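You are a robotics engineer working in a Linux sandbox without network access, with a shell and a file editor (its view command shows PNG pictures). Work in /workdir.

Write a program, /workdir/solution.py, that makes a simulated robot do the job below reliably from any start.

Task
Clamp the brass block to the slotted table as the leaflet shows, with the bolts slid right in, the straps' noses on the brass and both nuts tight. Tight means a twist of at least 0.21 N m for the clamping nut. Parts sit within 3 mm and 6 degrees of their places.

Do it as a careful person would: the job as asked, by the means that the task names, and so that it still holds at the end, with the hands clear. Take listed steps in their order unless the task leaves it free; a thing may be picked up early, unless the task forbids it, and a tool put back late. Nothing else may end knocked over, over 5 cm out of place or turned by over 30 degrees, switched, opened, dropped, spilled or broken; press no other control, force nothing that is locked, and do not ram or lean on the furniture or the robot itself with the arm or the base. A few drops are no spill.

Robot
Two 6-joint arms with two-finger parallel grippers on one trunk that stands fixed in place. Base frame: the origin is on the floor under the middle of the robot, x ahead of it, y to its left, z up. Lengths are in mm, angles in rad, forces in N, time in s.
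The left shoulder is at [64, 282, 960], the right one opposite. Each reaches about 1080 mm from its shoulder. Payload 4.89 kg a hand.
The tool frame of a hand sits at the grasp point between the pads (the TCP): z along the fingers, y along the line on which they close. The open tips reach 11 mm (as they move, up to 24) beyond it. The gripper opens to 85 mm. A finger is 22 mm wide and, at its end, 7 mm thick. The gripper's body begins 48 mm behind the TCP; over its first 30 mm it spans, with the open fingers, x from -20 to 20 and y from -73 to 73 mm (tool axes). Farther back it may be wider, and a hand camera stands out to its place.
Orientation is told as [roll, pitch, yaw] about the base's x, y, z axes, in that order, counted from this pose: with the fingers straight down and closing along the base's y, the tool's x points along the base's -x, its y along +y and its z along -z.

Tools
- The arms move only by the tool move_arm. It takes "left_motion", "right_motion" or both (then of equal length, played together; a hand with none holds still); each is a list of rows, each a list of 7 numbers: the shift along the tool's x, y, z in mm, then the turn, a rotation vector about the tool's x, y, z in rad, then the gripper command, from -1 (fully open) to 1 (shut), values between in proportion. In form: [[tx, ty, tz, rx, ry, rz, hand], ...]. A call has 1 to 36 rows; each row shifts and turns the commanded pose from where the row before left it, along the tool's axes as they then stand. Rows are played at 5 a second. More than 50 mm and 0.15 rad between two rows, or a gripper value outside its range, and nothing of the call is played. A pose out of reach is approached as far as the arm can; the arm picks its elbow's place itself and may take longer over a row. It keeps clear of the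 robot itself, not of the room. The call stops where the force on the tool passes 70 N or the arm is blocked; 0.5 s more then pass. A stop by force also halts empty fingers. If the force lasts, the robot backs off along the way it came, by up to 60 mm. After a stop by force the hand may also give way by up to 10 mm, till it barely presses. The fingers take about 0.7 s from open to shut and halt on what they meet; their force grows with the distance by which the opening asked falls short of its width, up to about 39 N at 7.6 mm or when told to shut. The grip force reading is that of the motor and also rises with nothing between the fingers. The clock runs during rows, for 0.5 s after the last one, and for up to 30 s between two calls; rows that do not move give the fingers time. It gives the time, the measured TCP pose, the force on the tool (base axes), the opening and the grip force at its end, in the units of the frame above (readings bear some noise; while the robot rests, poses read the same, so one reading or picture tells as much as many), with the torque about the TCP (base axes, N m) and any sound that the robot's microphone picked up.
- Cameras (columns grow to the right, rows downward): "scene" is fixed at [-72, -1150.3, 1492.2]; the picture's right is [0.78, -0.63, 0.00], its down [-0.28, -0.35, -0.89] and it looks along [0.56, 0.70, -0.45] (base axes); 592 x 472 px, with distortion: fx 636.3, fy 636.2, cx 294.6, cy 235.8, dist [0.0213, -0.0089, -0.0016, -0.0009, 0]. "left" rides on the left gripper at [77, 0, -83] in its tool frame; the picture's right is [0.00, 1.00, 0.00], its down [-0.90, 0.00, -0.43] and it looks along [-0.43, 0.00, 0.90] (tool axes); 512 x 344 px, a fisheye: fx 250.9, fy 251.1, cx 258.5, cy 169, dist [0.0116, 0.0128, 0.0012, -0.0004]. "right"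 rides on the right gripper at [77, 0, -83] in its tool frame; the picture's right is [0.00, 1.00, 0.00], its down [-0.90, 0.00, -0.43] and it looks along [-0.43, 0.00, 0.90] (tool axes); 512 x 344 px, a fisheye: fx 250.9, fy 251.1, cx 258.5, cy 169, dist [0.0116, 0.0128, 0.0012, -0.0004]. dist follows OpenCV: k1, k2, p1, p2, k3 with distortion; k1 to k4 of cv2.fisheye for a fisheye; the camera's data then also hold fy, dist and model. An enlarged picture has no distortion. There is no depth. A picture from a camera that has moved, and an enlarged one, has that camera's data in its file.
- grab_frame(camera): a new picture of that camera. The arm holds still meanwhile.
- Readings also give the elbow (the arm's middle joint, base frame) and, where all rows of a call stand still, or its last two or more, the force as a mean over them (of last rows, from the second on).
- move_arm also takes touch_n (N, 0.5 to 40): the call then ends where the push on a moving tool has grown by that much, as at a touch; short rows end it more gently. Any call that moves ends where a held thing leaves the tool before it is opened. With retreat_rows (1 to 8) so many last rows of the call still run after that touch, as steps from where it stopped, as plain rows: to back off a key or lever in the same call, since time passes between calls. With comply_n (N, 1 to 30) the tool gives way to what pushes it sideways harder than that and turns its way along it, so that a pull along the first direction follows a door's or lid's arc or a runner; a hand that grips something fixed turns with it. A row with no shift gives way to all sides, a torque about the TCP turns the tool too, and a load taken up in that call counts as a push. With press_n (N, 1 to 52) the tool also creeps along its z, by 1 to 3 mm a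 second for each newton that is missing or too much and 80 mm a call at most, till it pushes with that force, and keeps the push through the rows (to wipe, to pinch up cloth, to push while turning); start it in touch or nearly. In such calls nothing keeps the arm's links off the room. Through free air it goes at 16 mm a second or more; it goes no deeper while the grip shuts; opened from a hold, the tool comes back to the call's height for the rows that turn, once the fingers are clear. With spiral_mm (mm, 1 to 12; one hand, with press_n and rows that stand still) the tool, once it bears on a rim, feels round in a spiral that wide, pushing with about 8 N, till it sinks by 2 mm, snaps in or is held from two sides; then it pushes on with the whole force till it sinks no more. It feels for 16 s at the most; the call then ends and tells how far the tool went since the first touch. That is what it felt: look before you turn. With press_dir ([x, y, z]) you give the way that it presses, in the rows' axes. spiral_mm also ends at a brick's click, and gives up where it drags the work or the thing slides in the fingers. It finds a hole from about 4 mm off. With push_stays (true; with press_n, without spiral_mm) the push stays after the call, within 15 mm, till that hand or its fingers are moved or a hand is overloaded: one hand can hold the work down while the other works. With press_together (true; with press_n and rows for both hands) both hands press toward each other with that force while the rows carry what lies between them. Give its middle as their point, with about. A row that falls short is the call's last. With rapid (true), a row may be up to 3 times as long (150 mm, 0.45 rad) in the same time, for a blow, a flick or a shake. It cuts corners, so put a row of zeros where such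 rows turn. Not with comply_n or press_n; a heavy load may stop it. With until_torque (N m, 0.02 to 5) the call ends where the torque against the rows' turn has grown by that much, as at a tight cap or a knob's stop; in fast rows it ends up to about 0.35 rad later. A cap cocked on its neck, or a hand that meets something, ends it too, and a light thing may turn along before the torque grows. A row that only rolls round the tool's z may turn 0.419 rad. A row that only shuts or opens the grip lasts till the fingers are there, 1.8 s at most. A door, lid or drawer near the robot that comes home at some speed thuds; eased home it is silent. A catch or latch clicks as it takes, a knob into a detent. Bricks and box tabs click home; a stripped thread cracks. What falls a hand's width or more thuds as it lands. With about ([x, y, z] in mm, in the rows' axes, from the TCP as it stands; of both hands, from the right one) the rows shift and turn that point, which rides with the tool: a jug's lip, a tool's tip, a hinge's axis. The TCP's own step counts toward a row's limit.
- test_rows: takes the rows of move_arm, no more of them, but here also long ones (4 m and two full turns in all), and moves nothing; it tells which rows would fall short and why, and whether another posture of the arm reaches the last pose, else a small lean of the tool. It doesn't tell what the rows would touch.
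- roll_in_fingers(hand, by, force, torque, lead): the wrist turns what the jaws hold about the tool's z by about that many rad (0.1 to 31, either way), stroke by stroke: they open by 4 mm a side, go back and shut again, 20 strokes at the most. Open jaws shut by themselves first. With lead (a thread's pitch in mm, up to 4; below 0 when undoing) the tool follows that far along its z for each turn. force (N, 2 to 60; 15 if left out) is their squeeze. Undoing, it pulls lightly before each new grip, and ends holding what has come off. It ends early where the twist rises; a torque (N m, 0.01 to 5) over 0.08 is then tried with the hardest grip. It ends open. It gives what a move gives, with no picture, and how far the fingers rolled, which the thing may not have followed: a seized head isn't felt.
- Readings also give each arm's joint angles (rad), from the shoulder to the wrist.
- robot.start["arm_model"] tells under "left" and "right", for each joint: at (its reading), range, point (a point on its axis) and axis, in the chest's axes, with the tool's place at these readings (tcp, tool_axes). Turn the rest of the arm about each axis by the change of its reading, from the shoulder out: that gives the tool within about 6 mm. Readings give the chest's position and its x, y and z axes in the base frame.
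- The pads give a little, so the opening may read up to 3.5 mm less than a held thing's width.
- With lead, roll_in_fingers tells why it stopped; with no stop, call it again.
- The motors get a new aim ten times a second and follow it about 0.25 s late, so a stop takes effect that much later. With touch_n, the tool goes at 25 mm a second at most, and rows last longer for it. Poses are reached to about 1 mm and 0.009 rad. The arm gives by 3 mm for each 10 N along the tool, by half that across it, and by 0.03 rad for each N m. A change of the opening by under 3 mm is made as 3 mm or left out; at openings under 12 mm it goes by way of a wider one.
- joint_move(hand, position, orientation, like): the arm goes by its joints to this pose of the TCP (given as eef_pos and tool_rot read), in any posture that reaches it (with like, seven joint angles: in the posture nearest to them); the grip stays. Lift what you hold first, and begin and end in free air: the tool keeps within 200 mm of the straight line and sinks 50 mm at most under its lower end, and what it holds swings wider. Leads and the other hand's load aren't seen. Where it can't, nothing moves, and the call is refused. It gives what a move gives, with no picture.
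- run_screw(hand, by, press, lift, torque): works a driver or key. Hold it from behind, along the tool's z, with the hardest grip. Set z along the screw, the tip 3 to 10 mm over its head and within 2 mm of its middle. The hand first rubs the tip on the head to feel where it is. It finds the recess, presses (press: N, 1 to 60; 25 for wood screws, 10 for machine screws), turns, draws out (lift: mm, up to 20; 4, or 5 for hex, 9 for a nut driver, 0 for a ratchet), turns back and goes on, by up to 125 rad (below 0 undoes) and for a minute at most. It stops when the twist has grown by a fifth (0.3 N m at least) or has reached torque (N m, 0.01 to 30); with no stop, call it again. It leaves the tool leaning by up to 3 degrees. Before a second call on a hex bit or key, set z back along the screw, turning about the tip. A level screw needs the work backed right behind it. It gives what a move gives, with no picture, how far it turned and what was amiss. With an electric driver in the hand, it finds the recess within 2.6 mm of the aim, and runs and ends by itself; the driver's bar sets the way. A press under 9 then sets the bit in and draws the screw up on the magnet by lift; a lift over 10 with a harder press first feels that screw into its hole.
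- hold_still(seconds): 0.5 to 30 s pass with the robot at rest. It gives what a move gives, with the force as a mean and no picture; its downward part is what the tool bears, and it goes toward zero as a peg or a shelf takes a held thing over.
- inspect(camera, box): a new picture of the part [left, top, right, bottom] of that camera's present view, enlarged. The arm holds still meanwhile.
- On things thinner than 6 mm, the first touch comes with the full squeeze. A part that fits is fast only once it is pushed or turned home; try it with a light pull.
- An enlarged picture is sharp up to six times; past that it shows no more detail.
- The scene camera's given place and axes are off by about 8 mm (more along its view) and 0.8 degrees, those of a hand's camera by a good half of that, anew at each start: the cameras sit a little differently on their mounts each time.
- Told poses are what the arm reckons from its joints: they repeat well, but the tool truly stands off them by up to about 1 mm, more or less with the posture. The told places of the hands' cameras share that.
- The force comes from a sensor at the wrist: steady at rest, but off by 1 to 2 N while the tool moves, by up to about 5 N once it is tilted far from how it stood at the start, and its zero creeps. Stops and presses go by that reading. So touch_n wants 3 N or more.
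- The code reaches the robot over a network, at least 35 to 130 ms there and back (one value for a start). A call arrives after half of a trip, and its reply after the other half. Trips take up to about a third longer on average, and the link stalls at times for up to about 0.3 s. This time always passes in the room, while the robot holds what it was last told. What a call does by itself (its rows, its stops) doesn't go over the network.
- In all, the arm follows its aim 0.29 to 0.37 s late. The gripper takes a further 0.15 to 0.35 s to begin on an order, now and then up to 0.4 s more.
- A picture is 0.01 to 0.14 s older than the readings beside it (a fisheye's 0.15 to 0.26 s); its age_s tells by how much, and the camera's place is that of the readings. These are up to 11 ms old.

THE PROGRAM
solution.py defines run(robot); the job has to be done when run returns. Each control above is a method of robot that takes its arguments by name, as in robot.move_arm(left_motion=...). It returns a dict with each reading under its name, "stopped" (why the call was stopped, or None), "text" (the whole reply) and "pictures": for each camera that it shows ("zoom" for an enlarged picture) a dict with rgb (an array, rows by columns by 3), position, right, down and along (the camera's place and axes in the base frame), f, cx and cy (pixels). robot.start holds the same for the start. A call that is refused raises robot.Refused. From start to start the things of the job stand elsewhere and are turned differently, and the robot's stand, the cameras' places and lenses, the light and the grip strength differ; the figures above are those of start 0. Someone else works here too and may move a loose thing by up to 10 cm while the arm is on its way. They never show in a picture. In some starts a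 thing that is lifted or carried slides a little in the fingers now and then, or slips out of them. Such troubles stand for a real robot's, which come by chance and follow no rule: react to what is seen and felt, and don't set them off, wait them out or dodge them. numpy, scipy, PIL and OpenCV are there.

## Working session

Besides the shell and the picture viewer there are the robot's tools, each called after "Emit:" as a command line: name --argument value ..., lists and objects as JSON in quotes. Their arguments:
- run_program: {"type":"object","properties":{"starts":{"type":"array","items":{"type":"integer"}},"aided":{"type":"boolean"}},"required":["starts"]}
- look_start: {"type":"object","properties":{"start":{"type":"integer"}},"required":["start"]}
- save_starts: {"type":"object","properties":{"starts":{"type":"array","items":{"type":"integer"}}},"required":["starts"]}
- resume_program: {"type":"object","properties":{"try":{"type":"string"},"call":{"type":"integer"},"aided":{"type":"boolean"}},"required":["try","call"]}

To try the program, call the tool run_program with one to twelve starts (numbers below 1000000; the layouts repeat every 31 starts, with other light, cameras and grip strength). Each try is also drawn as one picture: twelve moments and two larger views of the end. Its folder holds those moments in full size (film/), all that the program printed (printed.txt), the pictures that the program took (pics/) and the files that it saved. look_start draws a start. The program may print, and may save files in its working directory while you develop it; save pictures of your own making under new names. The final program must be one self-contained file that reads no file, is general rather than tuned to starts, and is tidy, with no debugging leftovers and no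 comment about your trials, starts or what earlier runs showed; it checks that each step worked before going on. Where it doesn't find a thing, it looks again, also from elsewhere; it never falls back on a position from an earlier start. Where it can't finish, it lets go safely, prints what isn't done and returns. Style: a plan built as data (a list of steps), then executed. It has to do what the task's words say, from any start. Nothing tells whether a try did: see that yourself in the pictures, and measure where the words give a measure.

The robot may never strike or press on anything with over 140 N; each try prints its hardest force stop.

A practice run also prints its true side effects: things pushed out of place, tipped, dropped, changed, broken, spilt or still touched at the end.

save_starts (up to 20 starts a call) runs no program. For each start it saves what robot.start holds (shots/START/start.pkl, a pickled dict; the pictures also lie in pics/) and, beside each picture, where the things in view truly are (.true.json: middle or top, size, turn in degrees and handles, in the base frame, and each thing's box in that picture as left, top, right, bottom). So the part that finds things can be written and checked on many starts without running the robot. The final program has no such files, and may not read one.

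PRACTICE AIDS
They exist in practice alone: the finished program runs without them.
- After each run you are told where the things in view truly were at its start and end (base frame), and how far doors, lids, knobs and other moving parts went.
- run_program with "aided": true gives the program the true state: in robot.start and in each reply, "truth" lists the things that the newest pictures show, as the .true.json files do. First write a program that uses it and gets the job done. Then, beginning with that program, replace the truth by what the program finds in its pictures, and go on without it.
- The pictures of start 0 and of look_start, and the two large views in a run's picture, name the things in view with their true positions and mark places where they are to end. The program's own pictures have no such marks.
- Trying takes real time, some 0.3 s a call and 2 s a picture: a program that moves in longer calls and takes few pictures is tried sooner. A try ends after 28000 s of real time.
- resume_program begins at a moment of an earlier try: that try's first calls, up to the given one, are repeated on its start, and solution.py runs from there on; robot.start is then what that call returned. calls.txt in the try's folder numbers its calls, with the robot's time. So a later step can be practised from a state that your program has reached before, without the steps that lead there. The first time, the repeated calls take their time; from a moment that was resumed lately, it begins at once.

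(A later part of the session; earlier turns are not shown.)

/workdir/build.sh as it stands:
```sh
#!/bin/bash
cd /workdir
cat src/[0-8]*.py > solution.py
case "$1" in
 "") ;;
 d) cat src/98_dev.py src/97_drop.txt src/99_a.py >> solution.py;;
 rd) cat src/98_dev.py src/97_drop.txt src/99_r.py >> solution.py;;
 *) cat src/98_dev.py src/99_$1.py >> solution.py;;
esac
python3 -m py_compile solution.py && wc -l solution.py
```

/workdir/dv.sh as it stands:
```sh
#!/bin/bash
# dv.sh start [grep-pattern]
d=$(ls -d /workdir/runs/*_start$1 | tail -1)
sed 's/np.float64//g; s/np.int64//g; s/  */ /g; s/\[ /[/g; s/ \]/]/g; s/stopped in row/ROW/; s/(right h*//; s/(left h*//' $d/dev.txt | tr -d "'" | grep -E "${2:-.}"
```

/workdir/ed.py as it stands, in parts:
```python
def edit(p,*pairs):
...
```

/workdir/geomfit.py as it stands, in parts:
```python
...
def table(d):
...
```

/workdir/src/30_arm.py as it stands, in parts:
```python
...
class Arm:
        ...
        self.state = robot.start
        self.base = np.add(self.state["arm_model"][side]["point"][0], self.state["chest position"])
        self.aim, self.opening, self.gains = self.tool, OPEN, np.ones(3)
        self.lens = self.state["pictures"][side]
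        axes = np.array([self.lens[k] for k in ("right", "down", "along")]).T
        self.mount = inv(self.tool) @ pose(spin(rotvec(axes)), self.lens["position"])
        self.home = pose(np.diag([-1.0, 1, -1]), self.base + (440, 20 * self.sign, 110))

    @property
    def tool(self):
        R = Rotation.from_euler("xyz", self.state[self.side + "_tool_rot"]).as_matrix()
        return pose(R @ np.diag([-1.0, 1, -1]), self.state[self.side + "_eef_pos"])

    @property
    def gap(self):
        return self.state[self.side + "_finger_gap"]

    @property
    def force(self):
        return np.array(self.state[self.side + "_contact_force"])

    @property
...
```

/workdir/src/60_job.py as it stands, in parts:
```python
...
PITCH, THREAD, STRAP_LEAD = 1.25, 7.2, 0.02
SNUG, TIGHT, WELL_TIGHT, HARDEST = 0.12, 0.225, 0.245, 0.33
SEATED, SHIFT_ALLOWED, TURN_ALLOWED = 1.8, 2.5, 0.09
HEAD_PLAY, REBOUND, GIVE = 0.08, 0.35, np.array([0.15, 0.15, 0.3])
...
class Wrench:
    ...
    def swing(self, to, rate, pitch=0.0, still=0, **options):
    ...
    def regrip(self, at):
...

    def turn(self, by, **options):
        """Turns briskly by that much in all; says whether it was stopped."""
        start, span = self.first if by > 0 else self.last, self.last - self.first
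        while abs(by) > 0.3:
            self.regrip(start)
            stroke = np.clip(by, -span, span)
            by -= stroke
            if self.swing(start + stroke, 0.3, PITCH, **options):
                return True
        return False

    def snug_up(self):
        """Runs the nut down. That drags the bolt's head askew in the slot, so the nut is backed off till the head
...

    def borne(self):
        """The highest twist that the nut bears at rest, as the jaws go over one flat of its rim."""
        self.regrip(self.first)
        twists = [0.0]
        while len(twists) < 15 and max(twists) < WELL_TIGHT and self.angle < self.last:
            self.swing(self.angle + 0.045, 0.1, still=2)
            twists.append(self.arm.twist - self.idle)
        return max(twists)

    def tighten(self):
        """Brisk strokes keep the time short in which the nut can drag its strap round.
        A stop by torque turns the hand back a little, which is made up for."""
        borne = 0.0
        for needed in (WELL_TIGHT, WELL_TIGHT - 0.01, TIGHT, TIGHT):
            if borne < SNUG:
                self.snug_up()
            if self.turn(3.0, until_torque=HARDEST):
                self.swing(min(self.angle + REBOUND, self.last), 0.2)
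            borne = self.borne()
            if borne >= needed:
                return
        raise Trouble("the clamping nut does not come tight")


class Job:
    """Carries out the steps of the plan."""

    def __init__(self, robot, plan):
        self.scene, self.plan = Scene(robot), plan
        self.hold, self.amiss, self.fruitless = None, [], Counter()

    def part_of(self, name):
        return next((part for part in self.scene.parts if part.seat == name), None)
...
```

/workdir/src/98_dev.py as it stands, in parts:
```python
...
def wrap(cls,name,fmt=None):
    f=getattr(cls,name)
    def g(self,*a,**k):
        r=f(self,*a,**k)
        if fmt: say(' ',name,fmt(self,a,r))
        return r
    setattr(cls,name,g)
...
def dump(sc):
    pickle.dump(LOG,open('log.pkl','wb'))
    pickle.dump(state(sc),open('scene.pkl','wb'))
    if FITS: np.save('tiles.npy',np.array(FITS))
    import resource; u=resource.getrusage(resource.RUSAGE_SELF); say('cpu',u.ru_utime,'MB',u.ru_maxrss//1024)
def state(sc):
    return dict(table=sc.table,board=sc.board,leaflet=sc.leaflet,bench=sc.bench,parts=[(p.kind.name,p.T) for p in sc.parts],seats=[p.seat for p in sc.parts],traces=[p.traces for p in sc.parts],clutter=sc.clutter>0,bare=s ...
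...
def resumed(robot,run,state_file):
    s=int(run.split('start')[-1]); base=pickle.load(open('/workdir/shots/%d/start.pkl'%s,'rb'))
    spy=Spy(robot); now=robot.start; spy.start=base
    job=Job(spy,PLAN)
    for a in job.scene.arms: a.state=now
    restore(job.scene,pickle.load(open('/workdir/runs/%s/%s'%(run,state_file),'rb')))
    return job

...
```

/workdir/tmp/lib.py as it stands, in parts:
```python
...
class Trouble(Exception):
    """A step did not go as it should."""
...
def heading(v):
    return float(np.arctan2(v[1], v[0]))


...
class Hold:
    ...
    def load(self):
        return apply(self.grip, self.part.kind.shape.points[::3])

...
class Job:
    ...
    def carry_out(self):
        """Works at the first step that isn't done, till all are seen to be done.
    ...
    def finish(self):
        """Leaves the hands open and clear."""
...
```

```bash
cd /workdir; sed -n 225,510p src/60_job.py; cat src/98_dev.py
```

```text
    def candidates(self, step):
        """The loose parts of the step's kind, the nearest to the seat first."""
        loose = [part for part in self.scene.loose() if part.kind is step.kind]
        if not loose:
            failure = Trouble if self.fruitless[step.name] < SEARCHES else Hopeless
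            raise failure(f"no {step.kind.name} is to be seen")
        return sorted(loose, key=lambda part: np.linalg.norm(part.middle - self.seat(step)[:3, 3]))

    def confirm(self, part):
        if not self.scene.study(part):
            raise Trouble(f"the {part.kind.name} is not where it was")

    def choose(self, step, part, *ways):
        """The part's next move; low clutter is left to the touch of the fingers if need be."""
        planners = [Planner(self.scene, part, step, self.seat(step), clutter) for clutter in (True, False)]
        return next(filter(None, (way(planner) for way in ways for planner in planners)), None)

    def clear_away(self, step, part):
        """Sets aside a part that is in the way of the step, if it can be gripped; says whether it could."""
        self.confirm(part)
        move = self.choose(step, part, Planner.anyhow)
        if move:
            self.pick(part, move)
            self.set_aside()
        return move is not None

    def fit(self, step, part):
        """Takes the part one move nearer to its seat, if it can be gripped; says whether it could."""
        self.confirm(part)
        if step.kind is not NUT and self.in_place(step, part.T):
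            part.seat = step.name
            return True
        move = self.choose(step, part, Planner.from_rest, Planner.anyhow, Planner.from_under_leaflet)
        if move is None:
            return False
        caught = self.caught(step, part.T)
        self.pick(part, move)
        if not caught and move.end is None:
            self.set_aside()
        elif caught or self.deliver(step, move):
            if step.drive:
                step.drive(self, step, self.seat(step, self.hold.T))
            self.let_go()
            self.examine(step, part, move.arm)
        return True

    def pick(self, part, move):
        scene, arm, kind = self.scene, move.arm, part.kind
        arm.opening = move.opening
        hover = arm.nearest(backed(part.T @ move.grasp, move.run_up))
        scene.travel(arm, hover)
        view = arm.picture(part.middle, kind.shape.radius + 12)
        fit = refine(kind.shape, part.T, [view], (3, 2, 1.2, 0.8), standing(part.T, hover[:3, :3]), scene.screens(part))
        if fit.score < 0.35 or np.linalg.norm(offset(part.T, fit.T)[:3]) > 3.5:
            raise Trouble(f"the {kind.name} is no longer where it was")
        tool = fit.T @ move.grasp
        arm.steer(arm.nearest(backed(tool, CLEAR + 10 * (kind is BOLT)), 6))
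        if arm.follow([backed(tool, 15), tool], step=4, still=2, touch_n=TOUCH + 1):
            if arm.distance(tool) > 3.5:
                arm.withdraw(move.run_up)
                scene.look_around(SEARCHING[0])
                raise Trouble(f"the fingers met something beside the {kind.name}")
            arm.follow([backed(arm.aim, 2.5)], still=1)
        arm.set_fingers(SHUT)
        grip = inv(move.grasp)
        grip[:3, 3] += (inv(arm.tool) @ tool)[:3, 3] * (1, 0, 1)
        self.hold, part.T = Hold(arm, part, grip, move.width), None
        if move.run_up > HOVER:
            arm.withdraw(move.run_up)
        if move.end is not None or arm.gap < 2.5:
            self.hold.check()

    def deliver(self, step, move):
        """Puts the held part into its fit (True), or sets it down to be taken afresh (False)."""
        scene, hold = self.scene, self.hold
        for feeling in ({}, {"spiral_mm": 2.5}, {"spiral_mm": 4.0}):
            move = self.bring(step, move)
            if not move.final:
                if self.lower(move.end, 4.0, 6.0) > 3.5:
                    scene.avoid(move.end[:3, 3])
                    raise Trouble(f"something is in the way of setting the {step.kind.name} down")
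                self.let_go()
                return False
            self.sight(step)
            entry = shifted(self.seat(step, move.end), scene.table[:3, :3] @ step.entry)
            if self.lower(entry, step.rise, 4.0) > SEATED:
                hold.arm.press(8.0, **feeling)
                hold.check()
            if hold.T[2, 3] - entry[2, 3] < SEATED:
                return True
            hold.arm.follow([shifted(hold.arm.aim, (step.rise + 5) * Z)], step=6)
        raise Trouble(f"the {step.kind.name} does not go in")

    def bring(self, step, move):
        """Takes the held part over its place and sees how it sits in the fingers; plans anew if it has slid."""
        scene, hold = self.scene, self.hold
        for _ in range(3):
            entry = shifted(move.end, scene.table[:3, :3] @ step.entry + step.rise * Z) if move.final else move.end
            scene.travel(hold.arm, hold.arm.nearest(hold.tool_for(shifted(entry, HOVER * Z))), hold.part, hold.load)
            expected = hold.tool_for(move.end)
            hold.measure(scene.screens())
            change = offset(expected, hold.tool_for(move.end))
            if np.linalg.norm(change[:3]) < 2.5 and np.linalg.norm(change[3:]) < 0.06:
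                return move
            planned, move = move, Planner(scene, hold.part, step, self.seat(step)).from_hand(
                hold.arm, inv(hold.grip), hold.width)
            if move is None:
                break
            if np.allclose(move.end, planned.end, atol=0.5):
                return move
        raise Trouble(f"the {step.kind.name} has slid too far in the fingers")

    def sight(self, step):
        """Measures the table, and the bolt if the part goes on one, as the hand now stands."""
        scene, hold = self.scene, self.hold
        held = [(step.kind.shape, hold.T)]
        view = hold.arm.picture(apply(scene.table, step.seat[:3, 3] + step.entry), 105)
        fit = refine(TABLE, scene.table, [view], (3, 2, 1.2, 0.8), standing(scene.table), scene.screens()[1:] + held)
        if fit.score < SURE:
            raise Trouble("the slotted table is not where it was")
        scene.move_table(fit.T)
        bolt = self.bolt_under(step)
        if bolt and view.sees(apply(bolt.T, circle(6, BOLT_LENGTH, sides=6)), held).all():
            view = hold.arm.picture(apply(bolt.T, (0, 0, 48)), 30)
            seeds = [shifted(bolt.T, along * scene.table[:3, 0]) for along in (0, -3, 3)]
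            fit = max((refine(BOLT.shape, T, [view], (3, 2, 1.2, 0.8),
                              (T, scene.table[:3, :3], (2, 1, 0.02, 1e-3, 1e-3, 1e-3)), scene.screens(bolt) + held)
                       for T in seeds), key=lambda fit: fit.score)
            bolt.T = fit.T if fit.score > SURE else bolt.T

    def lower(self, T, rise, past):
        """Lowers the held part towards T till it touches; gives how far over T it then is."""
        hold, arm = self.hold, self.hold.arm
        over = hold.tool_for(shifted(T, (rise + 3) * Z))
        if not arm.follow([over], step=4, turn=0.06, touch_n=TOUCH + 2):
            arm.steer(over)
            hold.check()
            arm.follow([shifted(over, -(rise + 3 + past) * Z)], step=2, touch_n=TOUCH)
        hold.check()
        return hold.T[2, 3] - T[2, 3]

    def let_go(self):
        hold, arm = self.hold, self.hold.arm
        hold.part.T, hold.part.traces, self.hold = hold.T, [hold.T], None
        arm.set_fingers(max(hold.width, arm.gap) + RELEASE_PLAY)
        arm.withdraw()

    def slide_home(self, step, seat):
        """Slides the bolt from the pocket along the slot up to the end."""
        hold, arm = self.hold, self.hold.arm
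        way = -unit(self.scene.table[:3, :3] @ step.entry)
        for _ in range(4):
            left = (seat[:3, 3] - hold.T[:3, 3]) @ way
            arm.follow([shifted(arm.aim, (left + 2.5) * way)], step=3, touch_n=TOUCH + 2)
            hold.check()
            if (seat[:3, 3] - hold.T[:3, 3]) @ way < 1.2:
                return
            arm.follow([shifted(arm.aim, -2 * way)], still=1)
            arm.press(3.0)
        raise Trouble("the slot bolt does not slide in")

    def screw_home(self, step, seat):
        """Runs the nut down the bolt and tightens it."""
        Wrench(self.scene, self.hold, self.scene.table @ step.seat).tighten()

    def examine(self, step, part, arm):
        """Takes the part as seated if it is seen in its place: at a glance, or else from two sides."""
        scene, kind, seat = self.scene, part.kind, self.seat(step, part.T)
        view = arm.picture(part.middle, kind.shape.radius + 12)
        fit = refine(kind.shape, seat, [view], (3, 2, 1.2, 0.8), standing(seat), scene.screens(part))
        if fit.score > 0.55 and self.in_place(step, fit.T):
            part.T = fit.T
        elif not scene.study(part) or not self.in_place(step, part.T):
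            raise Trouble(f"the {kind.name} does not sit right")
        part.seat = step.name

    def review(self):
        """Looks over the seated parts; one that has left its seat counts as loose, unless another lies on it."""
        scene, seated = self.scene, [step for step in self.plan if self.part_of(step.name)]
        if not seated:
            return
        views = scene.look_along(scene.table, (-65, 65))
        for view in views:
            fit = refine(TABLE, scene.table, [view], (4, 2.5, 1.5, 0.8), standing(scene.table), scene.screens()[1:])
            if fit.score > SURE:
                view.T = scene.table @ inv(fit.T) @ view.T
        self.amiss = []
        for step in seated:
            part = self.part_of(step.name)
            above = [other for other in seated if step.name in other.on]
            if step.kind is BOLT and above:
                continue
            fit = refine(step.kind.shape, part.T, views, (3, 2, 1.2, 0.8), standing(part.T), scene.screens(part))
            if fit.score > 0.4 and self.in_place(step, fit.T):
                part.T = fit.T
            elif above:
                self.amiss.append(step.name)
            else:
                part.seat = None

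    def recover(self, step):
        """Frees the hand and draws it back; what it still holds is put down."""
        hold = self.hold
        if hold and hold.arm.gap < 2.5:
            hold.part.traces, self.hold = hold.part.traces + [hold.T], None
        elif hold and self.caught(step, hold.T):
            self.let_go()
        elif hold:
            self.set_aside()
        for arm in self.scene.arms:
            if arm.tool[2, 3] < self.scene.bench + 110:
                arm.withdraw()

    def set_aside(self):
        """Puts the held part down on a free place by touch, however it lies in the fingers."""
        scene, hold, arm = self.scene, self.hold, self.hold.arm
        scene.lift_out(arm, hold.load)
        terrain, tip = scene.terrain(hold.part), fingertip(arm.gap)
        turns = [spin(Z * yaw) @ arm.aim[:3, :3] for yaw in sorted(np.arange(-5, 7) * np.pi / 6, key=abs)]
        tools = np.array([backed(pose(R, place + 10 * Z), tip)
                          for place in scene.free_places(terrain, hold.part.kind) for R in turns]).reshape(-1, 4, 4)
        costs = rated(arm, terrain, tools, np.full(len(tools), arm.gap), np.full(len(tools), arm.gap + RELEASE_PLAY))
        if not np.isfinite(costs).any():
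            raise Trouble(f"there is no place to put the {hold.part.kind.name} down")
        tool = tools[np.isfinite(costs).argmax()]
        scene.travel(arm, arm.nearest(shifted(tool, 70 * Z)), hold.part, hold.load)
        arm.follow([shifted(tool, 45 * Z), shifted(tool, -10 * Z)], step=2, touch_n=TOUCH)
        self.let_go()

    def finish(self):
        """Leaves the hands open and clear."""
        if self.hold:
            self.hold.arm.follow([shifted(self.hold.arm.aim, -150 * Z)], step=3, touch_n=TOUCH)
            self.let_go()
        for arm in self.scene.arms:
            self.scene.park(arm)


# ------------------------------------------------------------------ the plan

# what is done; to which kind of part; its seat in the table's frame; how far it sinks where it is put in;
# the shift from the seat to there; how it is driven along that; how much the hand may slant; and the steps
# whose parts it lies on
Step = namedtuple("Step", "name kind seat rise entry drive slant on", defaults=(0 * X, None, 0.41, ()))
BOLT_ALONG, POCKET_ALONG = 50.1, 110.5
ENDS = (("first", 1), ("second", -1))
BOLT_IN, PLATE_ON, BRASS_IN = "slide the {} bolt in", "set the nest plate on the pins", "lay the brass in the nest"
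HEEL_IN, STRAP_ON, NUT_ON = "stand the {} heel block at its marks", "lay the {} strap on", "screw the {} nut tight"


def place(along, up):
    """A seat over the slot, facing the table's middle."""
    return pose(spin(Z * np.pi * (along > 0)), (along, 0, up))


PLAN = (
    [Step(BOLT_IN.format(end), BOLT, place(s * BOLT_ALONG, -SLOT_DEPTH), SLOT_DEPTH,
          entry=s * (POCKET_ALONG - BOLT_ALONG) * X, drive=Job.slide_home) for end, s in ENDS]
    + [Step(PLATE_ON, PLATE, place(0, 0), 8.0),
       Step(BRASS_IN, BRASS, place(0, NEST_FLOOR + 6.9), 4.0, on=(PLATE_ON,))]
    + [Step(HEEL_IN.format(end), HEEL, place(s * MARK_ALONG, 0), 3.8) for end, s in ENDS]
    + [Step(STRAP_ON.format(end), STRAP, place(s * BOLT_ALONG, PACK_HEIGHT), 22.6,
            on=(BOLT_IN.format(end), HEEL_IN.format(end), BRASS_IN)) for end, s in ENDS]
    + [Step(NUT_ON.format(end), NUT, place(s * BOLT_ALONG, PACK_HEIGHT + STRAP_HEIGHT), 5.5, entry=THREAD * Z,
            drive=Job.screw_home, slant=0.06, on=(BOLT_IN.format(end), STRAP_ON.format(end))) for end, s in ENDS]
)


def run(robot):
    job = Job(robot, PLAN)
    try:
        job.scene.survey()
        job.carry_out()
    except Trouble as trouble:
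        print(f"Giving up: {trouble}.")
    try:
        job.finish()
    except Trouble as trouble:
        print(f"The hands are not parked: {trouble}.")
    undone = [step.name for step in PLAN if not job.part_of(step.name) or step.name in job.amiss]
    print("Not done: " + "; ".join(undone) + "." if undone else "The brass block is clamped.")
import pickle,time,os,traceback
np.set_printoptions(precision=2,suppress=True,linewidth=200)
TRUTH=[None]; LOG=[]; OUT=open('dev.txt','w'); JOB=[]; NC=[0]
def say(*a): print(*a,file=OUT,flush=True)
class Spy:
    def __init__(s,r): s.r=r; s.start=r.start; s.Refused=r.Refused
    def __getattr__(s,n):
        f=getattr(s.r,n)
        def g(**k):
            out=f(**k); NC[0]+=1
            if n=='inspect' and out.get('truth'): TRUTH[0]=out['truth']
            if 'thud' in out['text'].lower() or 'crack' in out['text'].lower() or 'spiral_mm' in k or (out.get('stopped') and not k.get('touch_n') and not k.get('until_torque')): say('   TEXT',[l for l in out['text'].split('\n') if not l.startswith(('left_','right_','chest','time_s'))])
            return out
        return g
_pic=Arm.picture
def picture(self,point,radius):
    v=_pic(self,point,radius); v.side=self.side; v.tool=self.tool; v.gap=self.gap; v.raw=np.clip(v.rgb/self.gains,0,255).round().astype(np.uint8); v.n=len(LOG); LOG.append((v.side,v.raw,v.f,v.centre,v.T.copy(),v.tool,v.gap)); return v
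Arm.picture=picture
_play=Arm.play
def play(self,poses,**o):
    st=_play(self,poses,**o)
    if o or len(poses)<6 or st: 
        d=offset(self.aim,self.tool)
        say('   #%d'%NC[0],self.side[0],len(poses)-1,{k:v for k,v in o.items() if k!='press_dir'} or '',(st or '')[:24],'miss',d[:3],(d[3:]*1000).round().astype(int),'z %.1f'%self.tool[2,3],'F',self.force,'gap',self.gap)
    return st
Arm.play=play
FITS=[]
_refine=refine
import sys
def refine(shape,T,views,*a,**k):
    f=_refine(shape,T,views,*a,**k); who=sys._getframe(1).f_code.co_name
    if who in('pick','measure','sight','inspect','resting','examine','review'):
        d=offset(T,f.T); FITS.append(tile(who,shape,f,views[0],a[2] if len(a)>2 else ()))
        say(' ',who,'v%d'%views[0].n,'%.2f/%.2f'%(f.score,f.weakest),'at',f.T[:3,3],'moved',d[:3],np.degrees(d[3:]))
    return f
def wrap(cls,name,fmt=None):
    f=getattr(cls,name)
    def g(self,*a,**k):
        r=f(self,*a,**k)
        if fmt: say(' ',name,fmt(self,a,r))
        return r
    setattr(cls,name,g)
mv=lambda s,a,m: m and ('%.1f'%m.cost,m.arm.side,'final' if m.final else 'stage',m.end is not None and str(m.end[:3,3].round())+' up %.1f'%m.end[2,2],'slant %.0f'%np.degrees(np.arccos(np.clip(-m.grasp[2,2],-1,1))),int(m.width),int(m.opening))
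wrap(Planner,'from_rest',mv); wrap(Planner,'from_hand',mv); wrap(Planner,'anyhow',mv); wrap(Planner,'from_under_leaflet',mv)
wrap(Scene,'feel_table',lambda s,a,r:'%.2f seen %.2f'%(r,a[0][2,3])); wrap(Job,'clear_away',lambda s,a,r:(a[1].kind.name,r))
wrap(Job,'lower',lambda s,a,r:'over %.2f'%r)
wrap(Hold,'measure',lambda s,a,r:s.grip[:3,3])
def tile(who,sh,f,v,scr,size=256):
    c=v.project(apply(f.T,sh.middle)[None])[0]; r=sh.radius*v.scale(f.T[:3,3])*1.1
    if sh is TABLE: c=np.array([256,256.]); r=256
    k=size/(2*r); M=np.array([[k,0,size/2-k*c[0]],[0,k,size/2-k*c[1]]])
    im=cv2.warpAffine(v.raw,M,(size,size),flags=cv2.INTER_CUBIC)
    for p in np.rint(v.outline(sh,f.T,scr)[1]*k+M[:,2]).astype(int):
        if 0<=p[0]<size and 0<=p[1]<size: im[p[1],p[0]]=(0,255,255)
    cv2.putText(im,'%s v%d %.2f'%(who,v.n,f.score),(3,12),0,.42,(255,255,0)); return im
def dump(sc):
    pickle.dump(LOG,open('log.pkl','wb'))
    pickle.dump(state(sc),open('scene.pkl','wb'))
    if FITS: np.save('tiles.npy',np.array(FITS))
    import resource; u=resource.getrusage(resource.RUSAGE_SELF); say('cpu',u.ru_utime,'MB',u.ru_maxrss//1024)
def state(sc):
    return dict(table=sc.table,board=sc.board,leaflet=sc.leaflet,bench=sc.bench,parts=[(p.kind.name,p.T) for p in sc.parts],seats=[p.seat for p in sc.parts],traces=[p.traces for p in sc.parts],clutter=sc.clutter>0,bare=sc.bare,mounts=[a.mount for a in sc.arms],gains=[a.gains for a in sc.arms],aims=[a.aim for a in sc.arms],openings=[a.opening for a in sc.arms])
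def restore(sc,d):
    sc.table,sc.board,sc.leaflet,sc.bench=d['table'],d['board'],d['leaflet'],d['bench']
    for p,(n,T),seat in zip(sc.parts,d['parts'],d['seats']): p.T,p.seat=T,seat and seat.replace('brass block','brass')
    for p,t in zip(sc.parts,d.get('traces',[])): p.traces=t
    sc.clutter=d['clutter']*np.float32(CLUTTER_HEIGHT); sc.bare=d['bare']
    for a,m,g,aim,o in zip(sc.arms,d['mounts'],d['gains'],d['aims'],d['openings']): a.mount,a.gains,a.aim,a.opening=m,g,aim,o
_advance=Job.advance
def advance(self,step):
    say('==',step.name,'call',NC[0],'t',max(a.state['time_s'] for a in self.scene.arms)); pickle.dump(state(self.scene),open('state%d.pkl'%NC[0],'wb'))
    return _advance(self,step)
Job.advance=advance
def resumed(robot,run,state_file):
    s=int(run.split('start')[-1]); base=pickle.load(open('/workdir/shots/%d/start.pkl'%s,'rb'))
    spy=Spy(robot); now=robot.start; spy.start=base
    job=Job(spy,PLAN)
    for a in job.scene.arms: a.state=now
    restore(job.scene,pickle.load(open('/workdir/runs/%s/%s'%(run,state_file),'rb')))
    return job

_sw=Wrench.swing
def swing(self,to,rate,pitch=0.,**o):
    r=_sw(self,to,rate,pitch,**o)
    if o: say('  swing',o,'STOP' if r else '','%.2f'%(self.angle-self.first),self.arm.twist,self.arm.force,'grip',self.arm.state[self.arm.side+'_grasp_force'],self.arm.gap)
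    return r
Wrench.swing=swing
wrap(Wrench,'borne',lambda s,a,r:'%.2f grip %.0f'%(r,s.arm.state[s.arm.side+'_grasp_force']))
_rec=Job.recover
def recover(self,step):
    say('!! TROUBLE',sys.exc_info()[1],'call',NC[0]); return _rec(self,step)
Job.recover=recover
_fp=Scene.find_parts
def find_parts(self,views,*k):
    was=[p for p in self.parts if p.T is None]; t=time.process_time(); _fp(self,views,*k)
    say('  found',len(k),'v%d-%d'%(views[0].n,views[-1].n) if views else '','%.0fs'%(time.process_time()-t),' '.join(p.kind.name[:2]+('-' if p.T is None else '%d,%d'%tuple(p.middle[:2])+('' if p.T[2,2]>.95 else '/%.1f'%p.T[2,2])) for p in was))
Scene.find_parts=find_parts
_study=Scene.study; REC=[]
_recognise=recognise
def recognise(*a,**k):
    f=_recognise(*a,**k); REC.append(f and round(float(f.score),2)); REC[:]=REC[-9:]; return f
def true_of(kind):
    tr=TRUTH[0]; tr=(tr['things'] if isinstance(tr,dict) else tr) or []
    return [np.array(t.get('centre') or t.get('top')) for t in tr if t['name']==kind.name]
def study(self,part):
    at=part.middle; REC.clear(); n=len(LOG); t=time.process_time(); r=_study(self,part); at=part.middle if r else at
    near=min(true_of(part.kind),key=lambda c:np.linalg.norm(c-at),default=None)
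    say('  study',part.kind.name[:5],'v%d'%n,REC,'%.0fs'%(time.process_time()-t),'OK' if r else 'NO',at.round(1),part.T[2,:3].round(2) if r else '','' if near is None else 'true %s'%(near-at).round(0)); return r
Scene.study=study
_ini=Job.__init__
def ini(self,robot,plan): _ini(self,robot,plan); JOB.append(self)
Job.__init__=ini
_run=run
```

```bash
cd /workdir; cp -r src tmp/src_ctx8a; python3 - <<'E'
from ed import edit
edit('60_job.py',
 ('''    def borne(self):
        """The highest twist that the nut bears at rest, as the jaws go over one flat of its rim."""
        self.regrip(self.first)
        twists = [0.0]
        while len(twists) < 15 and max(twists) < WELL_TIGHT and self.angle < self.last:
''','''    def pull_up(self, weak):
        """Brisk strokes keep the time short in which the nut can drag its bolt and strap round. Weak jaws slip
        before they can overdo it; strong ones are stopped by torque, and the rebound of that stop is made up for."""
        if weak:
            self.turn(9.0, 0.44, rapid=True)
        elif self.turn(3.0, until_torque=HARDEST):
            self.swing(min(self.angle + REBOUND, self.last), 0.2)

    def borne(self, enough):
        """The highest twist that the nut bears at rest, as the jaws go over one flat of its rim."""
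        self.regrip(self.first)
        twists = [0.0]
        while len(twists) < 15 and max(twists) < enough and self.angle < self.last:
'''),
 (('    def tighten(self):','class Job:'),'''    def tighten(self):
        weak, borne = self.arm.squeeze < WEAK_SQUEEZE, 0.0
        for needed in (TIGHT,) * 4 if weak else (WELL_TIGHT, WELL_TIGHT - 0.01, TIGHT, TIGHT):
            if borne < SNUG:
                self.snug_up()
            self.pull_up(weak)
            borne = self.borne(needed)
            if borne >= needed:
                return
        raise Trouble("the clamping nut does not come tight")


'''),
 ('def turn(self, by, **options):','def turn(self, by, rate=0.3, **options):'),
 ('self.swing(start + stroke, 0.3, PITCH, **options)','self.swing(start + stroke, rate, PITCH, **options)'),
 ('SNUG, TIGHT, WELL_TIGHT, HARDEST = 0.12, 0.225, 0.245, 0.33','SNUG, TIGHT, WELL_TIGHT, HARDEST, WEAK_SQUEEZE = 0.12, 0.225, 0.245, 0.33, 27.0'))
edit('30_arm.py',('''    @property
    def force(self):''','''    @property
    def squeeze(self):
        return self.state[self.side + "_grasp_force"]

    @property
    def force(self):'''))
E
grep -n "def tighten" -B3 -A16 src/60_job.py; cat ed.py; cat src/99_r.py; for d in runs/0{32,33,37,42,43}_*; do echo $d $(grep -h borne $d/dev.txt | tr -s ' ' | tr '\n' ';'); done
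```

```text
136-            twists.append(self.arm.twist - self.idle)
137-        return max(twists)
138-
139:    def tighten(self):
140-        weak, borne = self.arm.squeeze < WEAK_SQUEEZE, 0.0
141-        for needed in (TIGHT,) * 4 if weak else (WELL_TIGHT, WELL_TIGHT - 0.01, TIGHT, TIGHT):
142-            if borne < SNUG:
143-                self.snug_up()
144-            self.pull_up(weak)
145-            borne = self.borne(needed)
146-            if borne >= needed:
147-                return
148-        raise Trouble("the clamping nut does not come tight")
149-
150-
151-class Job:
152-    """Carries out the steps of the plan."""
153-
154-    def __init__(self, robot, plan):
155-        self.scene, self.plan = Scene(robot), plan
def edit(p,*pairs):
    p='/workdir/src/'+p; s=open(p).read()
    for a,b in pairs:
        if isinstance(a,tuple):
            i=s.index(a[0]); j=s.index(a[1],i) if a[1] else len(s); s=s[:i]+b+s[j:]
        else:
            assert s.count(a)==1,(p,a,s.count(a)); s=s.replace(a,b)
    open(p,'w').write(s)
def run(robot):
    import json
    run_,state_=json.load(open('/workdir/tmp/resume.json'))[:2]
    job=resumed(robot,run_,state_); sc=job.scene
    for a in sc.arms:
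        if a.distance(a.aim)>4: a.aim=a.tool
    try:
        try: job.carry_out()
        except Trouble as t: print('GAVE UP',t)
        job.finish(); print([s.name for s in PLAN if not job.part_of(s.name)],job.amiss)
    except Exception: traceback.print_exc(file=OUT); OUT.flush(); print('CRASH')
    finally: dump(sc)
runs/032_start33 borne 0.28 grip 38; borne 0.33 grip 38;
runs/032_start36 borne 0.25 grip 40; borne 0.29 grip 41;
runs/032_start39 borne 0.31 grip 42; borne 0.25 grip 41;
runs/032_start44 borne 0.33 grip 36; borne 0.43 grip 36;
runs/032_start46 borne 0.27 grip 36; borne 0.27 grip 36;
runs/032_start47 borne 0.29 grip 22; borne 0.23 grip 22; borne 0.24 grip 22;
runs/033_start31
runs/033_start45 borne 0.26 grip 34; borne 0.42 grip 35;
runs/033_start48 borne 0.24 grip 21; borne 0.27 grip 21; borne 0.24 grip 21; borne 0.23 grip 21; borne 0.26 grip 21;
runs/033_start49 borne 0.32 grip 38; borne 0.38 grip 38;
runs/033_start50 borne 0.33 grip 29; borne 0.26 grip 28;
runs/033_start67 borne 0.25 grip 26; borne 0.25 grip 26;
runs/037_start51 borne 0.25 grip 26; borne 0.24 grip 26; borne 0.28 grip 25;
runs/037_start52 borne 0.29 grip 37; borne 0.28 grip 37;
runs/037_start53 borne 0.31 grip 42; borne 0.37 grip 42;
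runs/037_start54 borne 0.28 grip 28; borne 0.26 grip 28;
runs/042_start68 borne 0.30 grip 26; borne 0.30 grip 27;
runs/042_start69 borne 0.34 grip 31; borne 0.35 grip 31;
runs/042_start70 borne 0.25 grip 23; borne 0.25 grip 23;
runs/042_start71 borne 0.30 grip 41; borne 0.30 grip 41;
runs/042_start73 borne 0.27 grip 24; borne 0.26 grip 24;
runs/042_start74 borne 0.25 grip 21; borne 0.28 grip 21;
runs/043_start75 borne 0.35 grip 33; borne 0.36 grip 34;
runs/043_start76 borne 0.22 grip 23; borne 0.24 grip 23; borne 0.22 grip 22; borne 0.25 grip 23;
runs/043_start77 borne 0.25 grip 37; borne 0.29 grip 38;
runs/043_start78 borne 0.27 grip 23; borne 0.25 grip 23;
runs/043_start79 borne 0.28 grip 34; borne 0.33 grip 34;
runs/043_start80 borne 0.30 grip 36; borne 0.32 grip 36;
```

```bash
cd /workdir; cat > src/99_t.py <<'E'
import json
def run(robot):
    cfg=json.load(open('/workdir/tmp/resume.json')); run_,state_=cfg[:2]
    job=resumed(robot,run_,state_); sc=job.scene
    yaw=np.degrees(heading(sc.table[:3,0]))
    def tell(w,a,r):
        arm=w.arm
        tr=robot.grab_frame(camera='right')['truth']; tr=tr['things'] if isinstance(tr,dict) else tr; out=[]
        for t in tr:
            c=t.get('centre') or t.get('top')
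            if t['name'] in('slot bolt','strap clamp','clamping nut') and np.linalg.norm(np.array(c[:2])-w.line)<12:
                key=[k for k in t if 'turn' in k or 'yaw' in k][0]; out.append('%s %.1f'%(t['name'][:4],t[key] if 'nut' in t['name'] else (t[key]-yaw+90)%180-90))
        return '>> %s %s t %.0f'%(sorted(out),r,arm.state['time_s'])
    for n in('snug_up','turn','borne'): wrap(Wrench,n,tell)
    try: job.carry_out(); job.finish()
    except Exception: traceback.print_exc(file=OUT); OUT.flush()
    finally: dump(sc)
E
./build.sh t; grep -h "== screw" runs/033_start48/dev.txt runs/042_start74/dev.txt runs/032_start47/dev.txt
```

```text
2265 solution.py
== screw the first nut tight call 526 t 1077.7
== screw the first nut tight call 591 t 1208.7
== screw the second nut tight call 811 t 1542.6
== screw the first nut tight call 428 t 901.5
== screw the second nut tight call 625 t 1211.1
== screw the first nut tight call 306 t 598.7
== screw the second nut tight call 493 t 889.4
```

Emit:
resume_program --try "043_start76" --call 373 --aided true

```text
start 76: the program ran to its end; ended at 1462 s after 439 calls; force stops 0; side effects: none; picture: runs/047_start76/film.png
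truly, at the start (base frame, mm): slotted table middle [860.0, -206.0, 797.0], turned -103.0 degrees; nest plate middle [939.0, 190.0, 795.0], turned -101.0 degrees; brass block middle [779.0, 277.0, 796.0], turned -141.0 degrees; slot bolt middle [832.0, 74.0, 818.0], turned -93.0 degrees; heel block middle [913.0, 121.0, 803.0], turned -70.0 degrees; strap clamp middle [801.0, 164.0, 794.0], turned 87.0 degrees; slot bolt middle [829.0, 8.0, 818.0], turned -93.0 degrees; heel block middle [905.0, -34.0, 803.0], turned 63.0 degrees; strap clamp middle [871.0, 152.0, 794.0], turned -93.0 degrees; clamping nut middle [763.0, 70.0, 795.0], turned 114.0 degrees; clamping nut middle [770.0, -16.0, 795.0], turned 97.0 degrees; clamp set board middle [835.0, 136.0, 787.0], turned -93.0 degrees
truly, at the end (base frame, mm): slotted table middle [860.0, -206.0, 797.0], turned -103.0 degrees; nest plate middle [861.0, -205.0, 813.0], turned -103.0 degrees; brass block middle [861.0, -206.0, 824.0], turned 78.0 degrees; slot bolt middle [849.0, -255.0, 824.0], turned 76.0 degrees; heel block middle [842.0, -286.0, 817.0], turned -103.0 degrees; strap clamp middle [848.0, -259.0, 836.0], turned -104.0 degrees; slot bolt middle [871.0, -156.0, 824.0], turned -101.0 degrees; heel block middle [878.0, -126.0, 817.0], turned 78.0 degrees; strap clamp middle [872.0, -152.0, 836.0], turned 79.0 degrees; clamping nut middle [849.0, -255.0, 847.0], turned -39.0 degrees; clamping nut middle [871.0, -156.0, 847.0], turned 48.0 degrees; leaflet middle [850.0, -575.0, 913.0], turned -90.0 degrees
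truly, parts that move: digital scale tare button slides from 0 (shut) to 2 (open) mm: -0 at the start, -0 to -0 on the way, -0 at the end; table clamp screw turns from 0 (shut) to 360 (open) degrees: 0 at the start, 0 to 0 on the way, 0 at the end
```

```bash
cd /workdir; ./dv.sh 76 '(>>|==|!!| borne|rapid)' | cut -c1-200
```

```text
== screw the first nut tight call 0 t 771.2
 turn >> [clam 75.0, slot -6.5, stra 1.5] True t 1004
 turn >> [clam 177.0, slot 6.5, stra 1.5] False t 1017
 snug_up >> [clam 79.0, slot 1.5, stra 1.5] None t 1038
 #174 r 7 {rapid: True} miss [-0.44 0.11 -0.41] [-5 2 0] z 866.5 F [-0.2 -0.3 -1.] gap 29.6
 swing {rapid: True} 3.00 0.1 [-0.2 -0.3 -1.] grip 22.2 29.6
 #181 r 7 {rapid: True} miss [-0.34 0.11 0.09] [-4 0 -2] z 867.0 F [-0.5 0.4 -1.2] gap 30.0
 swing {rapid: True} 3.00 0.11 [-0.5 0.4 -1.2] grip 22.9 30.0
 #189 r 7 {rapid: True} miss [-0.34 0.11 -0.01] [-4 3 9] z 866.9 F [-0.4 0.7 -1.1] gap 30.0
 swing {rapid: True} 3.00 0.12 [-0.4 0.7 -1.1] grip 23.2 30.0
 turn >> [clam 48.0, slot 1.5, stra 1.5] False t 1074
 borne 0.24 grip 23
 borne >> [clam 48.0, slot 1.5, stra 1.5] 0.24000000000000002 t 1088
== screw the second nut tight call 204 t 1094.2
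 turn >> [clam 84.0, slot -6.5, stra -0.5] True t 1326
 turn >> [clam -178.0, slot 6.5, stra -0.5] False t 1339
 snug_up >> [clam 48.0, slot 1.5, stra -0.5] None t 1360
 #375 r 7 {rapid: True} miss [0.37 -0.2 0.01] [1 -2 5] z 866.4 F [0.2 -1.1 -1.7] gap 30.0
 swing {rapid: True} 3.00 0.26 [0.2 -1.1 -1.7] grip 22.8 30.0
 #382 r 7 {rapid: True} miss [-0.03 -0.4 -0.29] [-3 1 6] z 866.1 F [-0.5 -0.7 -1.] gap 29.6
 swing {rapid: True} 3.00 0.29 [-0.5 -0.7 -1.] grip 22.3 29.6
 #389 r 7 {rapid: True} miss [0.17 -0.4 -0.29] [-1 3 8] z 866.1 F [0. -1. -1.1] gap 29.6
 swing {rapid: True} 3.00 0.29 [0. -1. -1.1] grip 22.3 29.6
 turn >> [clam -37.0, slot 0.5, stra -0.5] False t 1396
 borne 0.27 grip 23
 borne >> [clam -39.0, slot -1.5, stra -1.5] 0.27 t 1417
```

```bash
cd /workdir; echo '["042_start74","state428.pkl"]' > tmp/resume.json; ls runs/042_start74/state428.pkl
```

```text
runs/042_start74/state428.pkl
```

Emit:
resume_program --try "042_start74" --call 428 --aided true

```text
start 74: the program ran to its end; ended at 1622 s after 455 calls; force stops 0; side effects: none; picture: runs/048_start74/film.png
truly, at the start (base frame, mm): slotted table middle [809.0, -245.0, 797.0], turned -84.0 degrees; nest plate middle [881.0, 266.0, 796.0], turned -27.0 degrees; brass block middle [773.0, 252.0, 796.0], turned 24.0 degrees; slot bolt middle [838.0, 52.0, 818.0], turned -93.0 degrees; heel block middle [898.0, 49.0, 805.0], turned -93.0 degrees; strap clamp middle [808.0, 143.0, 794.0], turned 87.0 degrees; slot bolt middle [834.0, -14.0, 818.0], turned -93.0 degrees; heel block middle [891.0, -56.0, 803.0], turned -3.0 degrees; strap clamp middle [878.0, 130.0, 794.0], turned -93.0 degrees; clamping nut middle [756.0, 55.0, 795.0], turned -7.0 degrees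; clamping nut middle [785.0, -30.0, 795.0], turned 18.0 degrees; clamp set board middle [842.0, 114.0, 787.0], turned -93.0 degrees
truly, at the end (base frame, mm): slotted table middle [809.0, -245.0, 797.0], turned -84.0 degrees; nest plate middle [809.0, -245.0, 813.0], turned -83.0 degrees; brass block middle [809.0, -244.0, 824.0], turned -83.0 degrees; slot bolt middle [815.0, -296.0, 824.0], turned 96.0 degrees; heel block middle [818.0, -326.0, 817.0], turned 96.0 degrees; strap clamp middle [815.0, -300.0, 836.0], turned -83.0 degrees; slot bolt middle [804.0, -195.0, 824.0], turned -82.0 degrees; heel block middle [800.0, -164.0, 817.0], turned -84.0 degrees; strap clamp middle [803.0, -191.0, 836.0], turned 96.0 degrees; clamping nut middle [815.0, -296.0, 847.0], turned 173.0 degrees; clamping nut middle [804.0, -195.0, 847.0], turned -41.0 degrees; leaflet middle [839.0, -606.0, 913.0], turned -90.0 degrees
truly, parts that move: drill lever turns from 0 (shut) to 72 (open) degrees: -0 at the start, -0 to -0 on the way, -0 at the end; tailstock handwheel turns from 0 (shut) to 360 (open) degrees: -0 at the start, -0 to -0 on the way, -0 at the end; drill switch turns from 0 (shut) to 24 (open) degrees: 0 at the start, 0 to 0 on the way, 0 at the end; table clamp screw turns from 0 (shut) to 360 (open) degrees: 0 at the start, 0 to 0 on the way, 0 at the end; digital scale tare button slides from 0 (shut) to 2 (open) mm: -0 at the start, -0 to -0 on the way, -0 at the end
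```

```bash
cd /workdir; ./dv.sh 74 '(>>|==|!!| borne|swing..rapid)' | cut -c1-200
```

```text
== screw the first nut tight call 0 t 901.6
 turn >> [clam -60.0, slot -6.4, stra -0.4] True t 1137
 turn >> [clam 42.0, slot 1.6, stra -0.4] False t 1150
 snug_up >> [clam -14.0, slot 1.6, stra -0.4] None t 1168
 swing {rapid: True} 3.00 0.04 [-1. -0.5 0.3] grip 20.9 29.1
 swing {rapid: True} 3.00 0.09 [-1.8 -1.1 -0.1] grip 20.7 29.4
 swing {rapid: True} 3.00 0.12 [-1.2 -0.7 0.6] grip 20.5 29.4
 turn >> [clam -41.0, slot 1.6, stra -0.4] False t 1207
 borne 0.31 grip 21
 borne >> [clam -41.0, slot 1.6, stra -0.4] 0.31 t 1220
== screw the second nut tight call 203 t 1226.0
 turn >> [clam -137.0, slot -6.4, stra 0.6] True t 1477
 turn >> [clam -34.0, slot -5.4, stra 0.6] False t 1491
 snug_up >> [clam -113.0, slot 1.6, stra 1.6] None t 1512
 swing {rapid: True} 3.00 0.22 [-1.2 -1.1 0.7] grip 21.1 30.1
 swing {rapid: True} 3.00 0.26 [0.5 -2. -0.3] grip 21.3 29.4
 swing {rapid: True} 3.00 0.15 [1.7 -2.2 -1.1] grip 20.6 29.4
 turn >> [clam 174.0, slot 0.6, stra 0.6] False t 1553
 borne 0.26 grip 21
 borne >> [clam 173.0, slot -0.4, stra 0.6] 0.26 t 1576
```

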